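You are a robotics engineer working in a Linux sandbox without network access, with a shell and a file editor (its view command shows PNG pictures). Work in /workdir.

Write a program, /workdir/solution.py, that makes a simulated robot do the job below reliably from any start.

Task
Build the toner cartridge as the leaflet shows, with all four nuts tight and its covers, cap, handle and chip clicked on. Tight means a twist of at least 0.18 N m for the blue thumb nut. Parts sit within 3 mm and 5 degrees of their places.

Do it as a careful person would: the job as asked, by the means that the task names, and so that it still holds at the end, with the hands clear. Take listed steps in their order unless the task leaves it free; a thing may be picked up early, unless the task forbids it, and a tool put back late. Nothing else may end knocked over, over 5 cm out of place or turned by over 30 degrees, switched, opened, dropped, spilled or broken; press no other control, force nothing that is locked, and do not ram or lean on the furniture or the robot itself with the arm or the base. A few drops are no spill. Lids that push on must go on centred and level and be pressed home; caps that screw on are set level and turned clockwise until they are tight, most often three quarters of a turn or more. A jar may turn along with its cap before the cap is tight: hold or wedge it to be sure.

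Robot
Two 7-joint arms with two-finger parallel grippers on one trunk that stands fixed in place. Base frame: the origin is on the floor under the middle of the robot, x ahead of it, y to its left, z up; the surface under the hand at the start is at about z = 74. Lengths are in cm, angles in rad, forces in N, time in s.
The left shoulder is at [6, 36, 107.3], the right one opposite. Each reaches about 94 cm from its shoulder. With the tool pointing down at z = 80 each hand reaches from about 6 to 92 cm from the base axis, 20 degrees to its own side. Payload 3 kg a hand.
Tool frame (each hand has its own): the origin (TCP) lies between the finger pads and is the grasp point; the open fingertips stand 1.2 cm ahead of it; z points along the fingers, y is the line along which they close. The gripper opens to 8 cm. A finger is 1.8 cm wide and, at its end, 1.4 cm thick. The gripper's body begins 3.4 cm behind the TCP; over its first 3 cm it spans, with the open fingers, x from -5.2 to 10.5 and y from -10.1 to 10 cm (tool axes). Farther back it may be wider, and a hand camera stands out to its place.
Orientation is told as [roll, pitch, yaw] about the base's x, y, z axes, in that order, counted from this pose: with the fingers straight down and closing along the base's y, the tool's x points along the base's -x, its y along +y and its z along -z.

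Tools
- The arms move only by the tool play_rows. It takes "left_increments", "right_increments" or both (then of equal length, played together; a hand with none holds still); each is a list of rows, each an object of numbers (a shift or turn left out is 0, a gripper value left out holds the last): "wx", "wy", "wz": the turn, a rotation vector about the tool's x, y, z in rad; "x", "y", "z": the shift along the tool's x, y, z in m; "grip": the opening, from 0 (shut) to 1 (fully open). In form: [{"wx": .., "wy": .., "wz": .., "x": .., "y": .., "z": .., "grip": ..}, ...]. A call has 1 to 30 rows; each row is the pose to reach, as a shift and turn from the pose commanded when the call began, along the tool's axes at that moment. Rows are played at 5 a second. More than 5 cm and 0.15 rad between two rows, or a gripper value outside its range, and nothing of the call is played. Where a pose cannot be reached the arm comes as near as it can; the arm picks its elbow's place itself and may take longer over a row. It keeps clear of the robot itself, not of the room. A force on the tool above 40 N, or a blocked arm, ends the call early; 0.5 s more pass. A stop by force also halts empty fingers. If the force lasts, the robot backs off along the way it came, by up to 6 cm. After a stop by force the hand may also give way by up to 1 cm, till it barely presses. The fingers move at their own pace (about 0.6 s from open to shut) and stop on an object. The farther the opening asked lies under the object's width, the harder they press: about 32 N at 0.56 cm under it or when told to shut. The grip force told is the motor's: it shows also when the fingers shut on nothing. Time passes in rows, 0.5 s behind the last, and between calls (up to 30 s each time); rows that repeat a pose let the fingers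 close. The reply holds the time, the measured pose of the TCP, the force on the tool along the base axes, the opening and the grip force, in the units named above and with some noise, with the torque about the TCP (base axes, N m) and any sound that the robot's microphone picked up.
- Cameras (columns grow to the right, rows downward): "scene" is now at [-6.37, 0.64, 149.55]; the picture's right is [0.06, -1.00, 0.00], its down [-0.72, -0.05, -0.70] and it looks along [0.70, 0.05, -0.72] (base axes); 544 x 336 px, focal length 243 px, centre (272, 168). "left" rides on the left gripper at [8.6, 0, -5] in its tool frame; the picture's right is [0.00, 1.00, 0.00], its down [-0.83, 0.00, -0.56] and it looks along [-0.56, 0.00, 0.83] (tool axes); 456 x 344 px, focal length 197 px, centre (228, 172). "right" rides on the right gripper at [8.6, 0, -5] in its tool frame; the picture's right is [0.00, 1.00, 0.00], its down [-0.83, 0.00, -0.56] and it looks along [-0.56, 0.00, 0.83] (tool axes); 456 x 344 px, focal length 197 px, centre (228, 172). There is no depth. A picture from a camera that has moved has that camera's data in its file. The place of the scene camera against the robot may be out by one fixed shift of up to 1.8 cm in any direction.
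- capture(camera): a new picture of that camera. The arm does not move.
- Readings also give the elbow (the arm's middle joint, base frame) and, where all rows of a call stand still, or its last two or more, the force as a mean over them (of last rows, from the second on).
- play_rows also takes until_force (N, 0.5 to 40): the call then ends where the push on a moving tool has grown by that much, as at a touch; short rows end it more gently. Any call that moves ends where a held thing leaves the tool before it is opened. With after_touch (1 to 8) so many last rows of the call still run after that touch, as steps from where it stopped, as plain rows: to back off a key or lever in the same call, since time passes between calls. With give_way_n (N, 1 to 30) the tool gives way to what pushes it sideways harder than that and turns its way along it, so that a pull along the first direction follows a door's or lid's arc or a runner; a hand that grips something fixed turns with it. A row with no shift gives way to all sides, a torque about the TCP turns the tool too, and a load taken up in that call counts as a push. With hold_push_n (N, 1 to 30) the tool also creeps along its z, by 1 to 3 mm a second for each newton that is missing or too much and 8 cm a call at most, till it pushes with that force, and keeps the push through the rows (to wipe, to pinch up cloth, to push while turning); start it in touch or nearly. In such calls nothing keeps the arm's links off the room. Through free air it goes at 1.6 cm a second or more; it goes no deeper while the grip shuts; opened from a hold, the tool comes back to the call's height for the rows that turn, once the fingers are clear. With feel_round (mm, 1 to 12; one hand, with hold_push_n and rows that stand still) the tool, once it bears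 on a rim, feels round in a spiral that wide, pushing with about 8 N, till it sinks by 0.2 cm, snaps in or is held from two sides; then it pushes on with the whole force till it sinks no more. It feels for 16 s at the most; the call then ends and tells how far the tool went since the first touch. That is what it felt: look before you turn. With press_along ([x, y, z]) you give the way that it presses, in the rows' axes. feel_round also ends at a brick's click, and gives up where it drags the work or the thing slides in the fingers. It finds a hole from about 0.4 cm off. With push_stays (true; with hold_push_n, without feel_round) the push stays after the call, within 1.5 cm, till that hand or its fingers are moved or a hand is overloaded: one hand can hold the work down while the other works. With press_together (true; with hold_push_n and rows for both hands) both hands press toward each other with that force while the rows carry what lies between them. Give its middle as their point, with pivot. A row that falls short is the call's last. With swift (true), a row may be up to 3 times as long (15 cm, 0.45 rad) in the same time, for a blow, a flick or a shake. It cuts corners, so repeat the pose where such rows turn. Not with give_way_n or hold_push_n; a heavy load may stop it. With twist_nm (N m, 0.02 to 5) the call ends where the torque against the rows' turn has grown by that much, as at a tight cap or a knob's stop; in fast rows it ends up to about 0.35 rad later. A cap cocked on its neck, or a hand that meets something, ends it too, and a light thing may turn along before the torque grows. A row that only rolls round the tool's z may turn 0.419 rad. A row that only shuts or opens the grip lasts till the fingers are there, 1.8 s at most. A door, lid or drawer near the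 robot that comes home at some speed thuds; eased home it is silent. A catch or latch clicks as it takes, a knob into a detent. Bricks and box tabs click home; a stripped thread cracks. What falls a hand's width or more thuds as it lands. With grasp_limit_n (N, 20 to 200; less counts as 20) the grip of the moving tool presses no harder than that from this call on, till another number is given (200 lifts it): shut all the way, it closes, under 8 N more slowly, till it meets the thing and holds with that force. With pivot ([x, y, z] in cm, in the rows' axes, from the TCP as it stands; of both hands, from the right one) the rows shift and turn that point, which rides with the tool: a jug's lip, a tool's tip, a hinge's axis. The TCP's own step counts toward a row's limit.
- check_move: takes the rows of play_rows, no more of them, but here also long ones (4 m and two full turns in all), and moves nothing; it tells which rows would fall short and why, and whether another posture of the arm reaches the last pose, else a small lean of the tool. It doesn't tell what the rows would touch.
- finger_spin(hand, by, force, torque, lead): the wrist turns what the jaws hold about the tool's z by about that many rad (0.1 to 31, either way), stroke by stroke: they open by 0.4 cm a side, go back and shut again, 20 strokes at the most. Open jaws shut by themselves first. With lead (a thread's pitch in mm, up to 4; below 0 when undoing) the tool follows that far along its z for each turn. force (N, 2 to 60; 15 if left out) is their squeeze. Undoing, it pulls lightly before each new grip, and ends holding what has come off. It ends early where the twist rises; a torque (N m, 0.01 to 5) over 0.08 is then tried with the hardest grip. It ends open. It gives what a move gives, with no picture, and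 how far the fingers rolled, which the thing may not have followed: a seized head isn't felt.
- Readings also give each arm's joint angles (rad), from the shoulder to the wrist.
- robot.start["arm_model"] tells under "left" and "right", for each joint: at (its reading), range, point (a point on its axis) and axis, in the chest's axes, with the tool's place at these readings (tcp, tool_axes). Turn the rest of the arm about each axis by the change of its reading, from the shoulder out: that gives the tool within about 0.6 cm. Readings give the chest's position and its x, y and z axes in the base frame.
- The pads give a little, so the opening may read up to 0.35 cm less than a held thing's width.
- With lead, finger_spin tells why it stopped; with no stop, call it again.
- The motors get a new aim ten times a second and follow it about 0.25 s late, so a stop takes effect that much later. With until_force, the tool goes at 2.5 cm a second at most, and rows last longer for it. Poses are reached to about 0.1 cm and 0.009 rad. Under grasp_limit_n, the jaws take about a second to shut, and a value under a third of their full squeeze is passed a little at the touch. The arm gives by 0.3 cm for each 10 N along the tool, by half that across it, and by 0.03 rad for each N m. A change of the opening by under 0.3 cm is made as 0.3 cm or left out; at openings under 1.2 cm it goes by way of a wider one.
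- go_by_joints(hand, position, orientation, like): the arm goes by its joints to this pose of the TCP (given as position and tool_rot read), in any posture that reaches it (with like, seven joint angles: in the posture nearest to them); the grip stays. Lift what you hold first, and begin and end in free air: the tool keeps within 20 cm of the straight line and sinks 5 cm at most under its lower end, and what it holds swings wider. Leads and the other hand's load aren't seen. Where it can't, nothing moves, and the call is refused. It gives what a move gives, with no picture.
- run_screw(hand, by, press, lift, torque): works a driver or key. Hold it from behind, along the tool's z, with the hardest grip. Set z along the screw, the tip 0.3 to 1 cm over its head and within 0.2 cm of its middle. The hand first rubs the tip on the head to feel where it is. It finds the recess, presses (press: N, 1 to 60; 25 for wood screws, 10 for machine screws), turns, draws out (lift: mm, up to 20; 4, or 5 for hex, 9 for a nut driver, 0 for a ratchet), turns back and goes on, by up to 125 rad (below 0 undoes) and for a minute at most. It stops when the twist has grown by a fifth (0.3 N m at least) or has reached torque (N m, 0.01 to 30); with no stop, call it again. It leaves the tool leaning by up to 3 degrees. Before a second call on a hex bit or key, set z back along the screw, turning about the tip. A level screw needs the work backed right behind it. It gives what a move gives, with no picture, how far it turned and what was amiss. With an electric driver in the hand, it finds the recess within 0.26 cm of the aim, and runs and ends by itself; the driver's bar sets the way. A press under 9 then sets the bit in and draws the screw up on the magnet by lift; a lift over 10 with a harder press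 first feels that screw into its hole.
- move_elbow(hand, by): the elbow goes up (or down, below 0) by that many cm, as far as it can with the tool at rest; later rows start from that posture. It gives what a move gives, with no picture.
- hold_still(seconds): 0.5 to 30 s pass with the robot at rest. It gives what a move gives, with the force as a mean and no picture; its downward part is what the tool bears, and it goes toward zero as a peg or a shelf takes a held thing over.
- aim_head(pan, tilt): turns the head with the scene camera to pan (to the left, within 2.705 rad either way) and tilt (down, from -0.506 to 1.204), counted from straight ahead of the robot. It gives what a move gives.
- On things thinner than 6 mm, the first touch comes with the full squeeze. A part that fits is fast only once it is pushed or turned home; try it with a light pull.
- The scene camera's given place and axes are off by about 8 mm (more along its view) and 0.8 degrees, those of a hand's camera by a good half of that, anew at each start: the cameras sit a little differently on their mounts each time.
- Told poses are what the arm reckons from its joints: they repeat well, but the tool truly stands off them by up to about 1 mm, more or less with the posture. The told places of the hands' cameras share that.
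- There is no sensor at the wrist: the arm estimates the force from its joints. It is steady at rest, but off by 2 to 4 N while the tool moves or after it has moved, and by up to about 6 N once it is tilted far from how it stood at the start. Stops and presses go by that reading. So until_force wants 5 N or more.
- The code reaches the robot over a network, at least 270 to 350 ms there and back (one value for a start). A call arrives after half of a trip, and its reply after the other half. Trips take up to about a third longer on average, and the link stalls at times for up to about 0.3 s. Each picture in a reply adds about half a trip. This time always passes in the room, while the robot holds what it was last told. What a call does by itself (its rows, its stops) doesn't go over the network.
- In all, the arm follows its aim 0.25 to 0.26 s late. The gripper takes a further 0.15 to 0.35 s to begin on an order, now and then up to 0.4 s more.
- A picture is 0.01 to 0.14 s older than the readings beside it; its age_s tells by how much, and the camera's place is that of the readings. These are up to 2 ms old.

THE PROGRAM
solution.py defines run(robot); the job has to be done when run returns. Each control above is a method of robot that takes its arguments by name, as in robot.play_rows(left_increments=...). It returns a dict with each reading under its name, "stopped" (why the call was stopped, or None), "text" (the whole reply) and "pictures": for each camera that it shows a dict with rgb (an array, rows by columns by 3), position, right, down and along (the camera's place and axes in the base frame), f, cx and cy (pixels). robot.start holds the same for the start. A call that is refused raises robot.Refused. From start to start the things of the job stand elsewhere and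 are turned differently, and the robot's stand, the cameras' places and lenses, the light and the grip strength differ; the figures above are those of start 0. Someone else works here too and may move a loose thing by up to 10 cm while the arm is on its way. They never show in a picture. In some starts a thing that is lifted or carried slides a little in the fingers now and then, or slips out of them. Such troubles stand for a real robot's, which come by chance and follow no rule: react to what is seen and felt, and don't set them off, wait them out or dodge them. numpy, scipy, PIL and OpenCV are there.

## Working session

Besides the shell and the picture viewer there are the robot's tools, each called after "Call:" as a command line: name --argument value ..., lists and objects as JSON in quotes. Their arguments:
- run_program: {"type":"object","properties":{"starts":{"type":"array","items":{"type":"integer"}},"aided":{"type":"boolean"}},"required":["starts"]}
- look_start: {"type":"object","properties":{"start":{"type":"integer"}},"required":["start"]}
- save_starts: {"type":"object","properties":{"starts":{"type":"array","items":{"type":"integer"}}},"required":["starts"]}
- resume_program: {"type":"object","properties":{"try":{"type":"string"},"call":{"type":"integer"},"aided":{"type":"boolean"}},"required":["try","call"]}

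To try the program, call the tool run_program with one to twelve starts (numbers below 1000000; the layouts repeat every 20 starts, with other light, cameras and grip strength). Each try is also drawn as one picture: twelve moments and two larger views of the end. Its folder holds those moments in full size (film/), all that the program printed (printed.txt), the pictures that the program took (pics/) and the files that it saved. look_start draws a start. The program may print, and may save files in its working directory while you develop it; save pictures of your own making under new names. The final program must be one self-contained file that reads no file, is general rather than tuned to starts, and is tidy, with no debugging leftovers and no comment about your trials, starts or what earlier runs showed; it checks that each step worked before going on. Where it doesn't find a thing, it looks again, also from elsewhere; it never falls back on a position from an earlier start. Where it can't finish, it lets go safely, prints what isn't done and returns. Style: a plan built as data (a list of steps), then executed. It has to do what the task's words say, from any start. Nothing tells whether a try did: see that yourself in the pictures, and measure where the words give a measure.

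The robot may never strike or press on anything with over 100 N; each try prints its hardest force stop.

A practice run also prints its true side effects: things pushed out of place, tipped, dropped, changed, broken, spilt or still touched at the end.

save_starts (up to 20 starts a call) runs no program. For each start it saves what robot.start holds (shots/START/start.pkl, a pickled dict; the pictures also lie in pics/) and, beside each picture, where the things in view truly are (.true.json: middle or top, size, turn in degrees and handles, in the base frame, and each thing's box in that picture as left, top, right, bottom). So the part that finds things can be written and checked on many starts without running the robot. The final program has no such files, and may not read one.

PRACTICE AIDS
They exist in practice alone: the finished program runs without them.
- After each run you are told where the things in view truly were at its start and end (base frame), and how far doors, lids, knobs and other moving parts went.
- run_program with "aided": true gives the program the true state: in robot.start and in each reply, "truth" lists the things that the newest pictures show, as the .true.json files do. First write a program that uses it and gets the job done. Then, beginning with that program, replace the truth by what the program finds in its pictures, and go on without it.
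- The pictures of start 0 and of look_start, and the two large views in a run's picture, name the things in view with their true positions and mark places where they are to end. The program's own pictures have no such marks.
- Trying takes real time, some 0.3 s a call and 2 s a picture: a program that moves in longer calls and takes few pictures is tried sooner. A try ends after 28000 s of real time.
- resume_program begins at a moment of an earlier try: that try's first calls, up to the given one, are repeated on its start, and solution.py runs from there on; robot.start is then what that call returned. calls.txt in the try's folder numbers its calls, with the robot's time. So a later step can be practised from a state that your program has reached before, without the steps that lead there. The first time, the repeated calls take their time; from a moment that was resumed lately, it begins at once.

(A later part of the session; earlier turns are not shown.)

```bash
cd /workdir && cat src/30_fit.py src/40_kinds.py
```

```text
# ---------------------------------------------------------------- fitting shapes to pictures

def tints(rgb):
    """log red / green, log blue / green and log brightness of each pixel."""
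    logs = np.log(cv2.GaussianBlur(np.asarray(rgb, np.float32), (0, 0), 0.7) + 8)
    return np.stack([logs[..., 0] - logs[..., 1], logs[..., 2] - logs[..., 1], logs.mean(-1)], -1)


def colour_cast(rgb):
    """How far a camera's colours are off, judged by the slate-blue plates beside the wooden table."""
    slate, wood = np.array([-0.06, 0.038, 4.77]), np.array([0.18, -0.28])
    values = tints(rgb).reshape(-1, 3)
    values = values[values[:, 2] > 4.2]
    counts = np.histogram2d(values[:, 0], values[:, 1], 160, [(-0.8, 0.8)] * 2)[0]
    casts = grid(*[np.arange(-0.22, 0.225, 0.01)] * 2)
    support = [ndimage.gaussian_filter(counts, blur)[tuple(((casts + tint + 0.8) * 100).astype(int).T)]
               for tint, blur in ((slate[:2], 1.5), (wood, 4))]
    plates = np.linalg.norm(values[:, :2] - slate[:2] - casts[np.argmax(support[0] * support[1])], axis=1) < 0.04
    return np.median(values[plates], axis=0) - slate if plates.any() else np.zeros(3)


class Picture:
    """A picture, the pose of its camera (right, down, along), and the hands (shape, pose) in front of it."""

    def __init__(self, data, camera, cast, hands):
        self.camera, self.cast, self.hands = camera, cast, hands
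        self.focal, self.middle = data["f"], np.array([data["cx"], data["cy"]])
        self.rgb = np.asarray(data["rgb"], np.float32)
        self.size = np.array(self.rgb.shape[1::-1])
        self.maps = {}

    @property
    def eye(self):
        return self.camera[:3, 3]

    def project(self, points):
        local = (points - self.eye) @ self.camera[:3, :3]
        return self.middle + self.focal * local[..., :2] / np.maximum(local[..., 2:], 1e-3)

    def inside(self, pixels, border=3):
        return ((pixels > border) & (pixels < self.size - border)).all(-1)

    def shows(self, points, others=()):
        """Which points are in the picture and not behind a hand or another body."""
        shown = self.inside(self.project(points))
        for shape, frame in self.hands + list(others):
            back = inverse(frame)
            shown[shown] = ~shape.hides(apply(back, self.eye), apply(back, points[shown]), 0.08)
        return shown

    def sample(self, pixels, image=None):
        """Values of the picture, or of an image of its size, at these pixels."""
        image = self.rgb if image is None else image
        spots = pixels.reshape(-1, 2).astype(np.float32) - 0.5
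        padded = np.resize(spots, (-(-max(len(spots), 1) // 512) * 512, 2)).reshape(-1, 512, 2)
        values = cv2.remap(image, padded, None, cv2.INTER_LINEAR, borderMode=cv2.BORDER_REPLICATE)
        return values.reshape((-1,) + image.shape[2:])[:len(spots)].reshape(pixels.shape[:-1] + image.shape[2:])

    def evidence(self, blur):
        """For each pixel, spread by blur: how like each paint it is, the doubled angle of the edge
        there (two values), and whether it is free of the hands."""
        if not self.maps:
            tint = tints(self.rgb) - np.float32(self.cast)
            maps = []
            for a, b, stray, darkest, lightest in PALETTE.values():
                way, off = np.float32(b) - np.float32(a), tint[..., :2] - np.float32(a)
                off -= np.clip(off @ way / (way @ way), 0, 1)[..., None] * way
                shade = np.maximum(np.maximum(darkest - tint[..., 2], tint[..., 2] - lightest), 0)
                maps.append(1 / (1 + ((off ** 2).sum(-1) / (1.5 * stray) ** 2 + (shade / 0.15) ** 2) ** 2))
            smooth = cv2.GaussianBlur(np.sqrt(self.rgb + 10), (0, 0), 0.8)
            gx, gy = (cv2.Sobel(smooth, cv2.CV_32F, *order) / 8 for order in ((1, 0), (0, 1)))
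            xx, yy, xy = (gx * gx).sum(2), (gy * gy).sum(2), (gx * gy).sum(2)
            maps += [(xx - yy) / (xx + yy + 0.15), 2 * xy / (xx + yy + 0.15)]
            self.maps[0] = np.stack(maps, -1).astype(np.float32)
        if blur not in self.maps:
            free = np.zeros(self.rgb.shape[:2], np.float32)
            free[2:-2, 2:-2] = 1
            for shape, frame in self.hands:
                for box in shape.boxes:
                    corners = apply(frame, grid(*box.T))
                    if ((corners - self.eye) @ self.camera[:3, 2] > 1).all():
                        cv2.fillConvexPoly(free, cv2.convexHull(self.project(corners).astype(np.int32)), 0)
            spread = cv2.GaussianBlur(self.maps[0], (0, 0), blur)
            spread[..., -2:] *= math.hypot(1, blur / 1.5)
            self.maps[blur] = np.dstack([spread, free])
        return self.maps[blur]

    def rate(self, shape, frames, blur=0.7, skip=1):
        """How well the shape at each of the poses explains the picture, and how much of it is in view."""
        maps = self.evidence(blur).reshape(-1, len(PAINTS) + 3)
        local = (inverse(self.camera) @ frames).astype(np.float32)
        turns, places = local[:, :3, :3].transpose(0, 2, 1), local[:, None, :3, 3]
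        eyes = -(turns @ places.transpose(0, 2, 1))[..., 0] - shape.middle
        used, index = np.unique((eyes @ DIRECTIONS.T).argmax(1), return_inverse=True)
        sketch = np.array([shape.sketch(direction)[::skip] for direction in used])[index]

        def spots(points):
            seen = points @ turns + places
            flat_part = seen[..., :2] / np.maximum(seen[..., 2:], 1)
            pixels = np.clip(flat_part * self.focal + np.float32(self.middle), 0, self.size - 1).astype(int)
            return pixels[..., 1] * self.size[0] + pixels[..., 0], flat_part

        (skin, _), (edge, rays), (halo, _) = spots(sketch[..., :3]), spots(sketch[..., 4:7]), spots(sketch[..., 10:])
        ways = sketch[..., 7:10] @ turns
        dx, dy = np.moveaxis(unit(ways[..., :2] - rays * ways[..., 2:]), -1, 0)
        along_edge = np.maximum(maps[edge, -3] * (dy * dy - dx * dx) - maps[edge, -2] * 2 * dx * dy, -0.2)
        merit = ((maps[skin, sketch[..., 3].astype(int)] - 0.3) * maps[skin, -1]
                 + (0.1 - 0.6 * maps[halo, PAINTS.index(shape.paint)]) * maps[halo, -1]
                 + (along_edge - 0.2) * maps[edge, -1])
        return merit.mean(1), maps[skin, -1].mean(1)

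    def edges_of(self, shape, frame, others=()):
        """The edge points of a body that should show, their pixels and the normals there."""
        eye = apply(inverse(frame), self.eye)
        points, tangents = shape.edges(eye)
        keep = self.inside(self.project(apply(frame, points)))
        keep[keep] = ~shape.hides(eye, points[keep])
        keep[keep] = self.shows(apply(frame, points[keep]), others)
        return self.traced(apply(frame, points[keep]), tangents[keep] @ frame[:3, :3].T)

    def traced(self, points, tangents):
        """The edge points that are not seen end on, their pixels and the normals there."""
        across = np.linalg.norm(np.cross(unit(points - self.eye), tangents), axis=1) > 0.25
        points, tangents = points[across], tangents[across]
        pixels = self.project(points)
        return points, pixels, unit(self.project(points + 0.01 * tangents) - pixels)[:, ::-1] * [1, -1]

    def nearest_edges(self, pixels, normals, reach):
        """For each pixel, how far along its normal the likeliest edge lies, and its strength."""
        steps = np.arange(-reach - 1.0, reach + 1.01, 0.5)
        spots = pixels[:, None] + normals[:, None] * steps[:, None]
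        sideways = (normals[:, ::-1] * [1, -1])[:, None]
        profile = sum(self.sample(spots + sideways * side) for side in (-0.8, 0, 0.8)) / 3
        slope = np.linalg.norm(ndimage.gaussian_filter1d(profile, 1.0, axis=1, order=1), axis=2) * 2
        left, centre, right = slope[:, :-2], slope[:, 1:-1], slope[:, 2:]
        peak = (centre > left) & (centre >= right) & (centre > 0.2 * slope.max(1, keepdims=True))
        merit = peak * np.sqrt(centre) * np.exp(-(steps[1:-1] / reach) ** 2)
        rows, best = np.arange(len(pixels)), merit.argmax(1)
        a, b, c = left[rows, best], centre[rows, best], right[rows, best]
        offset = steps[1:-1][best] + 0.25 * (a - c) / np.minimum(a - 2 * b + c, -1e-6)
        found = merit[rows, best] > 0
        return np.where(found, offset, reach), b * found


@dataclass(eq=False)
class Body:
    """A shape at a pose. play: how far a fit may shift and turn it along its own axes."""
    shape: Shape
    frame: np.ndarray
    play: tuple = (1e-4,) * 6
    name: str = ""
    match: float = 0.0
    rating: float = 0.0

    @property
    def centre(self):
        return apply(self.frame, self.shape.middle)

    @property
    def merit(self):
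        return self.match + self.rating


def fit(pictures, bodies, others=(), reaches=(3, 2, 1.5, 1.5), camera_play=(1e-5,) * 6, marks=None):
    """Moves the bodies until their edges lie on those in the pictures.

    Sets each body's match, the share of its edge points that lie on an edge. With some play the
    camera is corrected too, and that correction is returned; marks are edges fixed to its hand.
    """
    weights = 1 / np.concatenate([body.play for body in bodies] + [camera_play]) ** 2
    state = np.zeros(len(weights))
    frames, cameras = [body.frame for body in bodies], [picture.camera for picture in pictures]
    for reach in reaches:
        rows, errors, strengths, owners = [], [], [], []
        for picture, i in itertools.product(pictures, range(-1 if marks else 0, len(bodies))):
            if i < 0:
                frame = picture.hands[0][1]
                edges = picture.traced(apply(frame, marks.lines[:, :3]), marks.lines[:, 3:] @ frame[:3, :3].T)
            else:
                frame, rest = bodies[i].frame, [(b.shape, b.frame) for b in bodies if b is not bodies[i]]
                edges = picture.edges_of(bodies[i].shape, frame, rest + list(others))
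            points, pixels, normals = edges
            error, strength = picture.nearest_edges(pixels, normals, reach)
            local = (points - picture.eye) @ picture.camera[:3, :3]
            pull = np.c_[normals, -(normals * local[:, :2]).sum(1) / local[:, 2]] * picture.focal / local[:, 2:]
            row = np.zeros((len(points), len(state)))
            row[:, -6:] = -np.c_[pull, np.cross(local, pull)]
            if i >= 0:
                pull = pull @ picture.camera[:3, :3].T @ frame[:3, :3]
                row[:, 6 * i:6 * i + 6] = np.c_[pull, np.cross(apply(inverse(frame), points), pull)]
            rows.append(row)
            errors.append(error)
            strengths.append(strength)
            owners.append(np.full(len(points), i))
        rows, errors, strengths, owners = map(np.concatenate, (rows, errors, strengths, owners))
        trust = strengths ** 2 / (strengths ** 2 + 8.0 ** 2)
        step = np.zeros(len(state))
        for scale in (0.6, 0.4, 0.3, 0.3):
            weight = trust / (1 + ((errors - rows @ step) / (scale * reach)) ** 2) ** 2
            normal = rows.T @ (rows * weight[:, None]) + np.diag(weights)
            step = np.linalg.solve(normal, rows.T @ (weight * errors) - weights * state)
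        state += step
        for i, body in enumerate(bodies):
            body.frame = frames[i] @ untwist(state[6 * i:6 * i + 6])
        for picture, camera in zip(pictures, cameras):
            picture.camera = camera @ untwist(state[-6:])
    on_edge = (strengths > 4) * np.exp(-((errors - rows @ step) / 0.9) ** 2)
    for i, body in enumerate(bodies):
        body.match = float(on_edge[owners == i].sum() / max((owners == i).sum(), 12))
    return untwist(state[-6:])


# ---------------------------------------------------------------- kinds of things, and how to hold them

DOWNWARD = pose(turn=np.diag([-1.0, 1.0, -1.0]))
ABOUT_FACE = spin(Z * math.pi)
UPRIGHT, ON_SIDE, OTHER_SIDE, UPSIDE_DOWN, ON_END = X * 0, X * HALF, X * -HALF, X * math.pi, Y * HALF


def tool_at(at, yaw=0.0, pitch=0.0):
    """A tool that points down; pitch lifts its camera."""
    return flat(*at, yaw) @ spin(Y * pitch) @ DOWNWARD


@dataclass(eq=False)
class Grip:
    """The tool's pose in a part's frame, how wide the part is there, and how poor a hold it is."""
    frame: np.ndarray
    width: float
    cost: float

    @property
    def to_take(self):
        return min(self.width + 1.4, 8.0)

    @property
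    def to_leave(self):
        return max(self.width + 0.6, 1.5)


def from_above(x, y, tips, yaws, width, cost=0.0):
    """Grips on an upright part, with the fingertips down to the given height."""
    return [Grip(tool_at((x, y, tips + TIP * math.cos(pitch) + 0.9 * abs(math.sin(pitch))), yaw, pitch), width,
                 cost + abs(pitch)) for yaw in yaws for pitch in np.arange(-4, 7) / 10]


def all_round(closing, width, across, heights, cost=0.0):
    """Grips from every side on a small part; the fingers close along its x or y on a face of the given extent."""
    spans = [[0], spaced(-across / 2, across / 2, 0.15)]
    face = grid(spans[closing], spans[1 - closing], spaced(*heights, 0.15))
    yaws = np.array([0, math.pi]) + (HALF if closing == 0 else 0)
    offsets = pose(grid([-0.7, -0.4, 0, 0.4, 0.7], [0], [0, -0.25, -0.5, -0.75, -1.0]))
    frames = np.concatenate([tool_at(face.mean(0), yaw, pitch) @ offsets
                             for yaw in yaws for pitch in np.arange(-24, 24) * math.pi / 24])
    on_pad = np.einsum("gij,pj->gpi", inverse(frames)[:, [0, 2]], np.c_[face, np.ones(len(face))])
    cover = (np.abs(on_pad - [0, 0.25]) < 0.85).all(2).mean(1)
    cover = cover / cover.max() - 0.3 * np.abs(on_pad[..., 0].mean(1))
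    return [Grip(frame, width, cost + 1 - share) for frame, share in zip(frames, cover) if share > 0.2]


@dataclass(eq=False)
class Kind:
    """What is known of a kind of thing.

    level: how high above the table its lowest point is likely to be. rests: the turns in which it
    may lie. round_axis: an axis about which it may turn unseen. twin: whether it is the same when
    turned end for end. mistaken: a half turn after which it only looks much the same. dots: dark
    spots on its top that tell these two poses apart. sway: the tilt from which it still falls back
    upright.
    """
    shape: Shape
    level: float
    grips: list = ()
    rests: tuple = (UPRIGHT,)
    round_axis: int = None
    twin: bool = True
    mistaken: np.ndarray = None
    dots: tuple = ()
    sway: float = 0.4

    @property
    def small(self):
        return self.shape.radius < 5

    def lying(self, rest):
        """Its pose in one of its rests, with its middle over the origin and its lowest point there."""
        turned = spin(rest) @ shift(*-self.shape.middle)
        return shift(z=-self.shape.lowest(turned)) @ turned

    def at_rest(self, frame):
        """The pose, tipped into the nearest of its rests."""
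        up, ups = frame[2, :3], spin(np.array(self.rests))[:, 2, :3]
        if self.round_axis is not None:
            along, parts = np.eye(3)[self.round_axis], ups[:, self.round_axis]
            ups = np.outer(parts, along) + np.outer(np.sqrt(1 - parts ** 2), unit(up * (1 - along)))
        middle = shift(*self.shape.middle)
        return frame @ middle @ turn_between(ups[(ups @ up).argmax()], up) @ inverse(middle)

    def is_resting(self, frame):
        return bool(alike(frame, self.at_rest(frame), 1, 0.003))

    def play(self, shifts, turns):
        play = np.r_[np.ones(3) * shifts, np.ones(3) * turns]
        if self.round_axis is not None:
            play[3 + self.round_axis] = 1e-4
        return play

    def same_as(self, frame):
        """The poses that can't be told from this one."""
        if self.round_axis == 2:
            level = math.atan2(frame[2, 1], frame[2, 0]) + HALF
            return frame @ spin(np.outer(level + np.arange(24) * math.pi / 12, Z))
        frames = np.array([frame, frame @ ABOUT_FACE] if self.twin else [frame])
        if self.round_axis == 0:
            rolls = np.arange(-3, 4) / 10
            return np.concatenate([f @ spin(np.outer(rolls - math.atan2(f[2, 1], f[2, 2]), X)) for f in frames])
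        return frames

    def off(self, frame, goal):
        """How far a thing is from a goal, and by what angle it is turned from it."""
        error = inverse(goal) @ frame
        distance = np.linalg.norm(apply(error, self.shape.middle) - self.shape.middle)
        if self.round_axis is None:
            return distance, apart(self.same_as(error), np.eye(4))[1].min()
        along = error[self.round_axis, self.round_axis]
        return distance, math.acos(min(abs(along) if self.round_axis == 0 else along, 1))


def spare_grips(xs, tips, width):
    """Grips across a long part, for when the usual ones can't be had."""
    return [grip for x in xs for grip in from_above(x, 0, tips, [0], width, 1.5 + 0.1 * abs(x) + 0.5 * (x > 0))]


def roller_kind(paint, radius, core=None):
    grips = from_above(-4.4, 0, -0.45, [0], 2 * radius) + spare_grips((-9, -7, -2, 0, 4, 8), -0.45, 2 * radius)
    return Kind(roller_shape(paint, radius, core), 2.6 - (core or radius), grips, round_axis=0)


LENGTHWISE, CROSSWISE = (-HALF, HALF), (0, math.pi)
KINDS = {
    "mat": Kind(mat_shape(), 0.03),
    "rack": Kind(rack_shape(), 0.03),
    "tray": Kind(tray_shape(), 0.03),
    "housing": Kind(housing_shape(), 0.0, from_above(-7.55, 0, 2.2, LENGTHWISE, 0.57),
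                    twin=False, mistaken=ABOUT_FACE),
    "auger": roller_kind("white", 1.05, 0.46),
    "supply": roller_kind("yellow", 0.8),
    "developer": roller_kind("black", 1.0),
    "charge": roller_kind("grey", 0.65),
    "drum": roller_kind("teal", 1.2),
    "bar": Kind(bar_shape(), RAIL, from_above(3.2, 0, 0.15, [0], 1.4) + from_above(0.8, 0, 0.15, CROSSWISE, 1.4, 0.4)
                + spare_grips((-5.5, 5.2), 0.15, 1.4),
                twin=False, mistaken=ABOUT_FACE, dots=((-2.65, 0, 0.79), (6.74, 0, 0.79))),
    "lid": Kind(lid_shape(), RAIL, from_above(0, 0, 0.92, LENGTHWISE, 6.4), twin=False, mistaken=ABOUT_FACE),
    "metering": Kind(metering_shape(), RAIL, from_above(0, 0, 0.24, CROSSWISE, 1.4)
                     + spare_grips((-9.5, -3.5, 3.5, 9.5), 0.24, 1.4), twin=False, mistaken=ABOUT_FACE),
    "guard": Kind(guard_shape(), RAIL,
                  from_above(0, -0.05, 0.45, LENGTHWISE, 5.94) + from_above(0, -0.05, 0.45, CROSSWISE, 0.5, 0.3),
                  twin=False, mistaken=ABOUT_FACE, dots=((-9, 2.09, 0.26), (9, 2.09, 0.26))),
    "nut": Kind(nut_shape(), 0.4, all_round(0, 2.6, 0.9, (0.5, 1.5)),
                (UPRIGHT, X * 0.69, ON_SIDE, UPSIDE_DOWN), round_axis=2),
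    "cap": Kind(cap_shape(), 0.4, all_round(0, 2.58, 0.9, (0, 1.42)),
                (UPRIGHT, X * 0.35, ON_SIDE, UPSIDE_DOWN), round_axis=2),
    "chip": Kind(chip_shape(), 0.4, all_round(0, 2.58, 1.12, (0, 1.48)) + all_round(1, 1.12, 2.58, (0, 1.48)),
                 (UPRIGHT, ON_SIDE, OTHER_SIDE, UPSIDE_DOWN, ON_END), mistaken=spin(UPSIDE_DOWN), dots=((0, 0, 1.48),)),
    "handle": Kind(handle_shape(), 0.4, from_above(0, 0, 1.3, CROSSWISE, 1.48) + all_round(0, 7.16, 1.56, (0.6, 2.75)),
                   (UPRIGHT, ON_SIDE, OTHER_SIDE, UPSIDE_DOWN), sway=0.2),
}
```

```bash
cd /workdir && cat src/45_search.py src/50_arms.py src/60_world.py
```

```text
# ---------------------------------------------------------------- searching pictures for things

def guesses(pictures, kind, shape, spots, levels, vacant, count=40):
    """The likeliest poses of a thing that lies on one of the levels, over one of the spots (x, y)."""
    paint, radius = PAINTS.index(shape.paint), shape.radius
    own = shape.skin[shape.skin[:, 3] == paint, :3]
    anchor = np.r_[own[np.linalg.norm(own - shape.middle, axis=1).argmin()], 1]
    yaws = spaced(0, math.pi if kind.twin and len(kind.rests) == 1 else 2 * math.pi, np.clip(1.2 / radius, 0.1, 0.5))
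    turned = np.concatenate([spin(np.outer(yaws, Z)) @ kind.lying(rest) for rest in kind.rests])
    turned[:, :2, 3] -= (turned @ anchor)[:, :2]
    blur, least = (10, 0.05) if shape.paint == "slate" else (1.2, 0.3)
    seeds = []
    for level in levels:
        points = np.c_[spots, np.full(len(spots), TABLE + level + (turned @ anchor)[:, 2].mean())]
        seen = np.array([p.sample(p.project(points), p.evidence(blur)[..., [paint, -1]]) for p in pictures])
        likely = (seen[..., 0] * seen[..., 1]).sum(0) >= least * seen[..., 1].sum(0)
        likely &= seen[..., 1].any(0) | (radius > 12) & np.any([p.inside(p.project(points)) for p in pictures], 0)
        seeds += [(x, y, TABLE + level) for x, y in spots[likely]]
    if not seeds:
        return np.zeros((0, 4, 4))
    frames = (pose(RANDOM.permutation(seeds)[:30000 // len(turned)])[:, None] @ turned).reshape(-1, 4, 4)
    frames = frames[np.argsort(-sum(picture.rate(shape, frames, 2.5, skip=3)[0] for picture in pictures))[:3000]]
    cells = np.c_[frames[:, :2, 3] / min(radius, 2.5), 2 * frames[:, :3, 0], 1.4 * frames[:, :3, 2]].round()
    frames = frames[np.sort(np.unique(cells, axis=0, return_index=True)[1])]
    return frames[vacant(frames)][:count]


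def rating(pictures, shape, frames, blur=0.7):
    """The mean rating of poses over the pictures, each counted by how much of the shape it shows."""
    merits, shares = np.array([picture.rate(shape, frames, blur) for picture in pictures]).transpose(1, 0, 2)
    return merits.sum(0) / np.maximum(shares.sum(0).max(), 1)


def improve(pictures, shape, frames, play, vacant=None, level=False, rounds=14):
    """Lets each guess wander, by ever smaller steps, to where it rates best; gives the best first.

    A level guess turns only about the vertical.
    """
    centre = shift(*shape.middle)
    for i in range(rounds):
        if not len(frames):
            break
        scale, blur = 0.1 ** (i / rounds), (2.5, 1.2, 0.7)[3 * i // rounds]
        steps = RANDOM.normal(size=(len(frames), 32, 6)) * (RANDOM.random((len(frames), 32, 6)) < 0.45)
        steps[:, 0] = 0
        steps[..., 3:] = steps[..., 3:4] * frames[:, None, 2, :3] * play[3:].max() if level else steps[..., 3:] * play[3:]
        steps[..., :3] *= play[:3]
        tries = np.repeat(frames, 32, 0) @ centre @ untwist(steps.reshape(-1, 6) * scale) @ inverse(centre)
        merits = rating(pictures, shape, tries, blur).reshape(-1, 32)
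        order = np.argsort(-merits.max(1))[:max(8, int(0.85 * len(frames)))]
        frames = tries.reshape(-1, 32, 4, 4)[order, merits.argmax(1)[order]]
        frames = frames[vacant(frames)] if vacant else frames
    return frames


def judged(pictures, shape, frame, play, others, level=False):
    """A Body fitted to the pictures from this pose, with its match and rating."""
    play = np.minimum(play, np.repeat((0.4, 0.15), 3))
    if level:
        play[3:] = np.maximum(play[3:] * np.abs(frame[2, :3]), 1e-4)
    body = Body(shape, frame, play)
    fit(pictures, [body], others)
    body.rating = rating(pictures, shape, body.frame[None])[0]
    return body


def pick_out(pictures, shape, frames, play, others, vacant=None, level=False):
    """Improves guessed poses, and fits the best few that differ."""
    distinct = []
    for frame in improve(pictures, shape, frames, play, vacant, level):
        if len(distinct) < 4 and not any(alike(frame, other, 0.25, 0.08) for other in distinct):
            distinct.append(frame)
    return [judged(pictures, shape, frame, play, others, level) for frame in distinct]


def likeliest(pictures, kind, bodies, play, others):
    """The best of the bodies. One that lies in none of its rests has to be clearly better than one
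    that does, and much better if there is nothing near it to lean on."""
    best = best_of(bodies)
    if best is None:
        return None
    resting = [body for body in bodies if kind.is_resting(body.frame)]
    if best not in resting:
        resting += pick_out(pictures, best.shape, np.array([kind.at_rest(best.frame)] * 8), play, others, level=True)
    props = np.concatenate([np.zeros((0, 3))] + [apply(frame, shape.lines[:, :3]) for shape, frame in others])
    props = props[props[:, 2] > best.shape.lowest(best.frame) + 0.2]
    leans = best.shape.distance(apply(inverse(best.frame), props)).min(initial=9) < 0.7
    return best_of(resting) if best_of(resting).merit + (0.1 if leans else 0.6) > best.merit else best


def best_of(bodies):
    return max(filter(None, bodies), key=lambda body: body.merit, default=None)


def right_way_round(pictures, kind, body, others):
    """The body, or the pose that it is easily mistaken for, if that explains the pictures better."""
    if body is None or kind.mistaken is None:
        return body
    middle = shift(*body.shape.middle)
    turned = body.frame @ middle @ kind.mistaken @ inverse(middle)
    if kind.dots and dots_seen(pictures, kind, turned) <= dots_seen(pictures, kind, body.frame):
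        return body
    level = kind.is_resting(body.frame)
    found = pick_out(pictures, body.shape, np.array([turned] * 12), 2 * body.play, others, level=level)
    return best_of(found + [judged(pictures, body.shape, turned, body.play, others, level) if kind.dots else body])


def dots_seen(pictures, kind, frame):
    """Above zero if the places of a thing's dots are clearly darker than their surroundings."""
    total = 0.0
    for picture, dot in itertools.product(pictures, kind.dots):
        points = apply(frame, dot + np.outer([0, -0.6, 0.6], X))
        if picture.shows(points).all() and unit(picture.eye - points[0]) @ frame[:3, 2] > 0.15:
            light = np.log(picture.sample(picture.project(points)) + 8)[:, 0]
            total += light[1:].mean() - light[0] - 0.2
    return total


# ---------------------------------------------------------------- arms

ROW, ROW_UNITS = ("x", "y", "z", "wx", "wy", "wz"), np.repeat((100, 1), 3)


class Trouble(Exception):
    """Something did not go as it should."""


class Arm:
    """One arm: where it is, where it was told to be, what it holds, and its moves."""

    def __init__(self, robot, name, news):
        self.robot, self.name, self.news = robot, name, news
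        self.side = 1 if name == "left" else -1
        self.shoulder = np.add(robot.start["chest position"], robot.start["arm_model"][name]["point"][0])
        self.home = tool_at((58, 52 * self.side, 97))
        self.aim = self.tool
        view = robot.start["pictures"][name]
        axes = Rotation.from_matrix(np.stack([view["right"], view["down"], view["along"]], 1)).as_matrix()
        self.mount, self.cast = inverse(self.tool) @ pose(view["position"], axes), None
        self.held, self.move, self.in_hand = None, None, None
        self.shunned, self.clicks, self.pressing = [], 0, False

    def reading(self, what):
        return self.news[f"{self.name}_{what}"]

    @property
    def tool(self):
        turn = Rotation.from_euler("xyz", self.reading("tool_rot")).as_matrix()
        return pose(self.reading("position"), turn) @ DOWNWARD

    @property
    def opening(self):
        return round(self.reading("opening"), 1)

    def easiest_yaw(self, tools):
        """The yaw in the middle of the wrist's range at the tool's place."""
        offset = tools[..., :3, 3] - self.shoulder
        return np.arctan2(offset[..., 1], offset[..., 0]) - 0.785 * self.side

    def yaw(self, tools):
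        middle = self.easiest_yaw(tools)
        yaw = np.arctan2(-tools[..., 1, 0] - tools[..., 0, 1], tools[..., 1, 1] - tools[..., 0, 0])
        return middle + wrap(yaw - middle)

    def spare(self, tools):
        """By how many cm the poses lie within the arm's reach and the wrist's range."""
        pointing = tools[..., :3, 2]
        wrist = tools[..., :3, 3] - 20.7 * pointing - self.shoulder
        along = (wrist * pointing).sum(-1)
        stretch = np.hypot(along, np.linalg.norm(wrist - along[..., None] * pointing, axis=-1) - 8.8)
        return np.minimum(71.9 - stretch, 20 * (2.65 - np.abs(self.yaw(tools) - self.easiest_yaw(tools))))

    def strain(self, tools, steepest=1.1):
        """How awkward the poses are for this arm; infinite where it can't take them."""
        spare, lean, roll = self.spare(tools), math.pi - slant(tools), np.abs(tools[..., 2, 1])
        cost = (lean + 2 * roll + 0.15 * np.maximum(3 - spare, 0) + 0.05 * np.abs(self.yaw(tools) - self.yaw(self.aim))
                + 0.004 * apart(tools, self.aim)[0] + sum(2 * alike(tools, bad, 1.5, 0.35) for bad in self.shunned))
        return np.where((spare > 0.5) & (lean < steepest) & (roll < 0.4), cost, np.inf)

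    def path(self, start, goal, step):
        """Tool poses, a row apart, from one pose to another."""
        a, b = (np.r_[f[:3, 3], self.yaw(f), twist(turn_between(-Z, f[:3, 2]))[3:]] for f in (start, goal))
        turn = abs(b[3] - a[3]) + np.linalg.norm(b[4:] - a[4:])
        count = max(1, math.ceil(max(np.linalg.norm(b[:3] - a[:3]) / step, turn / min(0.14, step / 12))))
        between = (a + (b - a) * (i + 1) / count for i in range(count))
        return [shift(*c[:3]) @ spin(c[4:]) @ spin(Z * c[3]) @ DOWNWARD for c in between]

    def call(self, control, **arguments):
        """Works one of the robot's controls and takes in the reply."""
        reply = getattr(self.robot, control)(**arguments)
        self.news.update(reply)
        self.clicks += any(sound in str(reply.get("heard")) for sound in ("snap", "click"))
        if self.held:
            self.held.frame = self.tool @ self.in_hand
        return reply

    def rows(self, rows, **options):
        """Plays rows; returns why they were stopped, or None."""
        reply = self.call("play_rows", **{f"{self.name}_increments": rows}, **options)
        if reply["stopped"] or "hold_push_n" in options or any("out of reach" in key for key in reply):
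            self.aim = self.tool
        else:
            last = np.array([rows[-1].get(key, 0) for key in ROW])
            self.aim = self.aim @ untwist(last * ROW_UNITS)
        if self.held and self.opening < max(self.move.grip.width - 0.7, 0.1):
            lost, self.held = self.held, None
            lost.frame = shift(z=TABLE + 1 - lost.shape.lowest(lost.frame)) @ lost.frame
            raise Trouble(f"the {lost.name} slipped out of the fingers")
        return reply["stopped"]

    def play(self, frames, opening=None, **options):
        """Plays the poses as rows; returns why they were stopped, or None."""
        while frames:
            steps = [twist(inverse(self.aim) @ frame) / ROW_UNITS for frame in frames[:30]]
            rows = [dict(zip(ROW, map(float, step)))
                    for step in itertools.takewhile(lambda s: np.linalg.norm(s[3:]) < 2.8, steps)]
            if opening is not None:
                rows[0]["grip"] = min(opening / 8, 1.0)
            stopped = self.rows(rows, **options)
            if stopped or not alike(self.aim, frames[len(rows) - 1], 0.01, 0.001):
                return stopped or "fell short"
            frames = frames[len(rows):]
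        return None

    def open(self, opening):
        self.held = None
        self.play([self.aim], opening)

    def shut(self):
        self.play([self.aim], 0.0)

    def feel(self, goal, step, force):
        """Moves slowly to the goal; returns whether something stood in the way."""
        return bool(self.play(self.path(self.aim, goal, step), until_force=force))

    def press(self, force, **options):
        """Presses straight down with this force."""
        self.rows([{}] * 6, hold_push_n=force, press_along=(-self.aim[2, :3]).tolist(), **options)

    def trim(self):
        """In free air: takes what the tool stands off its aim as lasting."""
        error = twist(inverse(self.aim) @ self.tool)
        self.aim = self.aim @ untwist(error * (0.6 if np.linalg.norm(error[:3]) < 0.2 else 1))

    def go(self, legs, opening=None):
        """Moves through free air, by legs: each a goal and the length of its rows."""
        frames = [self.aim]
        for goal, step in legs:
            frames += [] if alike(frames[-1], goal, 1e-3, 1e-4) else self.path(frames[-1], goal, step)
        stopped = self.play(frames[1:] + [goal], opening)
        self.trim()
        if not alike(self.tool, goal, 1.0, 0.06):
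            self.shunned.append(goal)
            raise Trouble(f"the {self.name} arm did not get there ({stopped})")

    def settle(self, goal, step=1.5):
        """Moves through free air to just this pose."""
        for _ in range(2):
            if not alike(self.tool, goal, 0.07, 0.006):
                self.go([(goal, step)])

    def back_off(self, distance=2.5):
        """Draws the hand back along its fingers."""
        goal = self.tool @ shift(z=-distance)
        self.pressing = False
        self.play(self.path(self.aim, goal, 1.0) + [goal])
        self.trim()


# ---------------------------------------------------------------- what stands where

WORK_AREA = grid(np.arange(42, 96, 0.5), np.arange(-66, 70, 0.5))
STANDING = ("housing", "rack", "mat", "tray")
ANY_LEVEL = (0.3, 1.5, 2.7, 4.0)
CRISP, SEEN, SURE = 0.55, 1.0, 1.35
STANDING_PLAY = np.array([0.4, 0.4, 0.1, 0.003, 0.003, 0.03])


def levelled(frame):
    return flat(*frame[:2, 3], TABLE, heading(frame))


class Obstacles:
    """The table and the things (shape, pose) that a hand or a part has to keep clear of."""

    def __init__(self, things):
        self.broad = [(shape, inverse(frame)) for shape, frame in things if shape.step > 0.6]
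        self.points = np.concatenate([np.zeros((0, 3))] + [
            apply(frame, np.r_[shape.lines[:, :3], shape.skin[:0 if shape.step > 0.6 else None, :3]])
            for shape, frame in things])

    def gap(self, shape, frame):
        """The room around a shape at this pose; of more than 2 cm nothing is told."""
        corners = apply(frame, shape.corners)
        low, high = corners.min(0) - 2, corners.max(0) + 2
        near = self.points[self.points[:, 2] > low[2]]
        near = near[((near > low) & (near < high)).all(1)]
        return min(low[2] + 2 - TABLE, shape.distance(apply(inverse(frame), near)).min(initial=2),
                   *(other.distance(apply(back, corners)).min() for other, back in self.broad))


class World:
    """The robot's two arms, and the things as they were last seen."""

    def __init__(self, robot):
        self.robot, news = robot, dict(robot.start)
        self.arms = self.left, self.right = [Arm(robot, name, news) for name in ("left", "right")]
        self.standing, self.loose, self.mounted, self.clicked = {}, [], {}, set()

    @property
    def housing(self):
        return self.standing["housing"]

    @property
    def bodies(self):
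        return list(self.standing.values()) + self.loose

    @property
    def plates(self):
        return [body for body in self.standing.values() if body.shape.paint == "slate"]

    def others(self, *but):
        return [(body.shape, body.frame) for body in self.bodies if body not in but]

    def partner(self, arm):
        return self.right if arm is self.left else self.left

    def hand(self, arm):
        return hand_shape(arm.opening), arm.tool

    def assemble(self):
        """Makes the housing's shape that of all that is mounted so far."""
        self.housing.shape = housing_shape()
        for seat, height in self.mounted.items():
            self.housing.shape.add(KINDS[seat.name].shape, shift(z=height) @ seat.frame)

    # ---- moving

    def room_for(self, arm, opening=None):
        """A function that tells the room around the arm's hand, and what it holds, at a pose of the tool."""
        obstacles = Obstacles(self.others(arm.held) + [self.hand(self.partner(arm))])
        load = [(hand_shape(max(arm.opening, round(opening or 0, 1))), np.eye(4))]
        load += [(arm.held.shape, arm.in_hand)] if arm.held else []
        return lambda tool: min(obstacles.gap(shape, tool @ frame) for shape, frame in load)

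    def travel(self, arm, goal, opening=None):
        """Takes the hand up, across and down to the goal, by the lowest way that keeps clear."""
        if arm.pressing:
            arm.back_off()
        room, pace = self.room_for(arm, opening), 3.5 if arm.held else 4.5
        lowest = min(arm.aim[2, 3], goal[2, 3])
        ways = sorted(itertools.product(np.arange(0, 27, 1.5), (0, 8, 18)), key=sum)
        for rise, back in ways:
            up, over = (shift(z=max(lowest + rise - frame[2, 3], 0)) @ frame for frame in (arm.aim, goal))
            corners = [up, shift(-back) @ up, shift(-back) @ over, over] if back else [up, over]
            across = (frame for a, b in zip(corners, corners[1:]) for frame in arm.path(a, b, 3))
            if all(room(frame) > 1.3 for frame in itertools.chain((over, up), across)):
                legs = [(up, 2)] + [(corner, pace) for corner in corners[1:]] + [(goal, 2)]
                return arm.go(legs, opening)
        raise Trouble(f"there is no free way for the {arm.name} hand")

    def park(self, arm):
        if not alike(arm.aim, arm.home, 2, 0.1):
            self.travel(arm, arm.home)

    # ---- looking

    def look(self, arm):
        data = arm.call("capture", camera=arm.name)["pictures"][arm.name]
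        if arm.cast is None:
            arm.cast = colour_cast(data["rgb"])
        hands = [(hand_shape(arm.opening, False), arm.tool), self.hand(self.partner(arm))]
        return Picture(data, arm.tool @ arm.mount, arm.cast, hands)

    def view(self, arm, target, distance, yaw=0.0, pitch=0.0, aside=0.0):
        """A picture of the target, from as near to the given distance and side as the hand can go."""
        middle = arm.easiest_yaw(pose(target))
        tool = tool_at(target, middle + np.clip(wrap(yaw - middle), -2.4, 2.4), pitch)
        tool, room = tool @ pose(aside * Y - apply(arm.mount, distance * Z)), self.room_for(arm)
        for _ in range(60):
            if arm.spare(tool) < 1.5:
                tool = pose(unit(arm.shoulder - tool[:3, 3])) @ tool
            elif room(tool) < 1.9:
                tool = shift(-0.5, 0, 1) @ tool
        self.travel(arm, tool)
        return self.look(arm)

    def nearer_arm(self, point):
        return min(self.arms, key=lambda arm: np.linalg.norm(arm.shoulder - point))

    def vacancy(self, body):
        """A function that tells at which poses the body would not lie inside another."""
        solid = [(shape, inverse(frame)) for shape, frame in self.others(body)
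                 if (shape.paint == "slate") == (body.shape.paint == "slate")]
        probes = body.shape.middle + np.outer(np.linspace(-0.35, 0.35, 5) * np.ptp(body.shape.corners[:, 0]), X)
        if body.name in STANDING:
            probes[:, 1] = np.array([-0.35, 0.35, 0, -0.35, 0.35]) * np.ptp(body.shape.corners[:, 1])

        def vacant(frames):
            points = apply_each(frames, probes).reshape(-1, 3)
            if body.name in STANDING:
                points[:, 2] = TABLE + 0.2
            inside = np.any([np.zeros(len(points))] + [s.distance(apply(back, points)) < 0.08 for s, back in solid], 0)
            return inside.reshape(-1, 5).sum(1) < 2
        return vacant

    def spot(self, pictures, body, spots, levels):
        """The likeliest body like this one that the pictures show over the spots, apart from those already known."""
        kind, others, vacant, leeway = KINDS[body.name], self.others(body), self.vacancy(body), self.leeway(body)
        frames = guesses(pictures, kind, body.shape, spots, levels, vacant)
        found = pick_out(pictures, body.shape, frames, leeway, others, vacant, level=True)
        if found and body.name not in STANDING:
            found += pick_out(pictures, body.shape, np.array([b.frame for b in found] * 3), leeway, others, vacant)
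        return right_way_round(pictures, kind, likeliest(pictures, kind, found, leeway, others), others)

    @staticmethod
    def leeway(body):
        """The steps by which a search shifts and turns a guess."""
        if body.name in STANDING:
            return np.array([1.2, 1.2, 0.3, 1e-4, 1e-4, 0.1])
        return KINDS[body.name].play(0.6, min(0.3, 1.0 / body.shape.radius))

    @staticmethod
    def adopt(body, found, enough=SEEN):
        """Takes over the pose of what was found, if that is convincing."""
        if found is None or found.merit < enough:
            return False
        body.frame, body.match, body.rating = found.frame, found.match, found.rating
        return True

    def stood(self, pictures, body, frame, reaches=(3, 2, 1.5, 1.5)):
        """A standing body, fitted to the pictures from about this pose."""
        found = Body(body.shape, levelled(frame), STANDING_PLAY)
        fit(pictures, [found], self.others(body), reaches)
        found.rating = rating(pictures, body.shape, found.frame[None])[0]
        return found

    def track(self, picture, body):
        """Corrects a standing body's pose by a close picture; returns whether it still is about where it was."""
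        near, wide = (self.stood([picture], body, body.frame, (*first, 3, 2, 1.5, 1.5)) for first in ((), (8, 5)))
        found = wide if wide.match > near.match + 0.02 else near
        return found.match > CRISP and alike(found.frame, body.frame, 0.7, 0.04) and self.adopt(body, found, 0)

    def refind_standing(self, pictures, body):
        frames = improve(pictures, body.shape, np.array([levelled(body.frame)] * 10), self.leeway(body), level=True)
        kept, best = (self.stood(pictures, body, frame, (6, 4, 3, 2, 1.5)) for frame in (body.frame, frames[0]))
        if max(kept.merit, best.merit) < SURE:
            spots = WORK_AREA[np.linalg.norm(WORK_AREA - body.centre[:2], axis=1) < 14]
            far = self.spot(pictures, body, spots, [KINDS[body.name].level])
            best = best_of([best, far and self.stood(pictures, body, far.frame)])
        found = best if best.merit > kept.merit + 0.03 else kept
        return found.match > CRISP and self.adopt(body, found, 0.8)

    def refind(self, pictures, body):
        """Finds a body again, where it was or some way off; returns whether the pictures show it."""
        if body.name in STANDING:
            return self.refind_standing(pictures, body)
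        kind, others, leeway = KINDS[body.name], self.others(body), self.leeway(body)
        kept = judged(pictures, body.shape, body.frame, 0.3 * leeway, others)
        found = [kept] + pick_out(pictures, body.shape, np.array([body.frame] * 10), leeway, others)
        kept, best = (likeliest(pictures, kind, bodies, 0.5 * leeway, others) for bodies in ([kept], found))
        if kind.small or best.merit < SURE:
            spots = WORK_AREA[np.linalg.norm(WORK_AREA - body.centre[:2], axis=1) < (4 if kept.merit > SEEN else 14)]
            levels = ANY_LEVEL if kept.merit < SEEN else [body.shape.lowest(body.frame) - TABLE]
            best = best_of([best, self.spot(pictures, body, spots, levels)])
        best = kept if kept.merit + (0.02 if kind.small else 0.1) > best.merit else best
        return self.adopt(body, right_way_round(pictures, kind, best, others) if kind.dots else best)

    def oversee(self, arm):
        """Finds the housing anew, in a picture that shows all of it."""
        picture = self.view(arm, self.housing.centre, 25, 0, 0.3)
        if not self.refind([picture], self.housing):
            self.search(self.housing)

    def search(self, body):
        """Looks for a body all over the table, beginning where it was last seen."""
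        places = sorted(grid([56, 74], [-40, -14, 12, 38], [TABLE]), key=lambda p: np.linalg.norm(p - body.centre))
        levels = [KINDS[body.name].level] if body.name in STANDING else ANY_LEVEL
        for place in [np.r_[body.centre[:2], TABLE]] + places:
            arm = self.nearer_arm(place)
            self.park(self.partner(arm))
            pictures = [self.view(arm, place, 27, 0, 0.3, aside) for aside in (-6, 6)]
            spots = WORK_AREA[np.abs(WORK_AREA - place[:2]).max(1) < 22]
            if self.adopt(body, self.spot(pictures, body, spots, levels)):
                return
        raise Trouble(f"the {body.name} is nowhere to be seen")

    def holds(self, pictures, arm, slides):
        """The held part fitted about where it was, and at its best if it may have slid between the pads."""
        part, kind, closing = arm.held, KINDS[arm.held.name], np.abs(arm.in_hand[1, :3]) > 0.7
        others, pads = self.others(part), np.c_[grid([-0.6, 0, 0.6], [0], [-0.3, 0.3, 0.9]), np.ones(9)]

        def gripped(frames):
            points = (inverse(frames) @ arm.tool @ pads.T).transpose(0, 2, 1)[..., :3]
            gaps = part.shape.distance(points.reshape(-1, 3)).reshape(len(frames), -1).min(1)
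            return gaps < part.shape.distance(apply(inverse(arm.in_hand), pads[:, :3])).min().clip(0) + 0.3

        def play(slide, turn):
            return kind.play(np.where(closing, 0.02, slide), np.where(closing, turn, 0.004))

        best = kept = judged(pictures, part.shape, part.frame, play(0.06, 0.015), others)
        for slide in slides:
            if best.merit < SURE or slide < 1:
                frames = np.array([part.frame] * 16)
                best = best_of([best] + pick_out(pictures, part.shape, frames, play(slide, slide / 3), others, gripped))
        return kept, best

    def check_hold(self, picture, arm, slides=(0.4, 1.2), suspect=False):
        """Finds how the held part sits in the fingers. A slide is believed only if the other hand sees it too."""
        part, other, pictures = arm.held, self.partner(arm), [picture]
        kept, best = self.holds(pictures, arm, slides)
        distance, angle = KINDS[part.name].off(best.frame, kept.frame)
        slid = best.merit > kept.merit + 0.1 and distance + angle * part.shape.radius > 0.3
        if suspect or slid or (slides and kept.merit < 0.85):
            with contextlib.suppress(Trouble):
                pictures.append(self.view(other, part.centre, 30, -0.9 * other.side, -0.45))
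                kept, best = self.holds(pictures, arm, slides)
            self.park(other)
        if not self.adopt(part, best, max(SEEN, kept.merit + (0.3 if slid and len(pictures) < 2 else 0.1))):
            self.adopt(part, kept, SEEN + 0.15)
        arm.in_hand = inverse(arm.tool) @ part.frame
```

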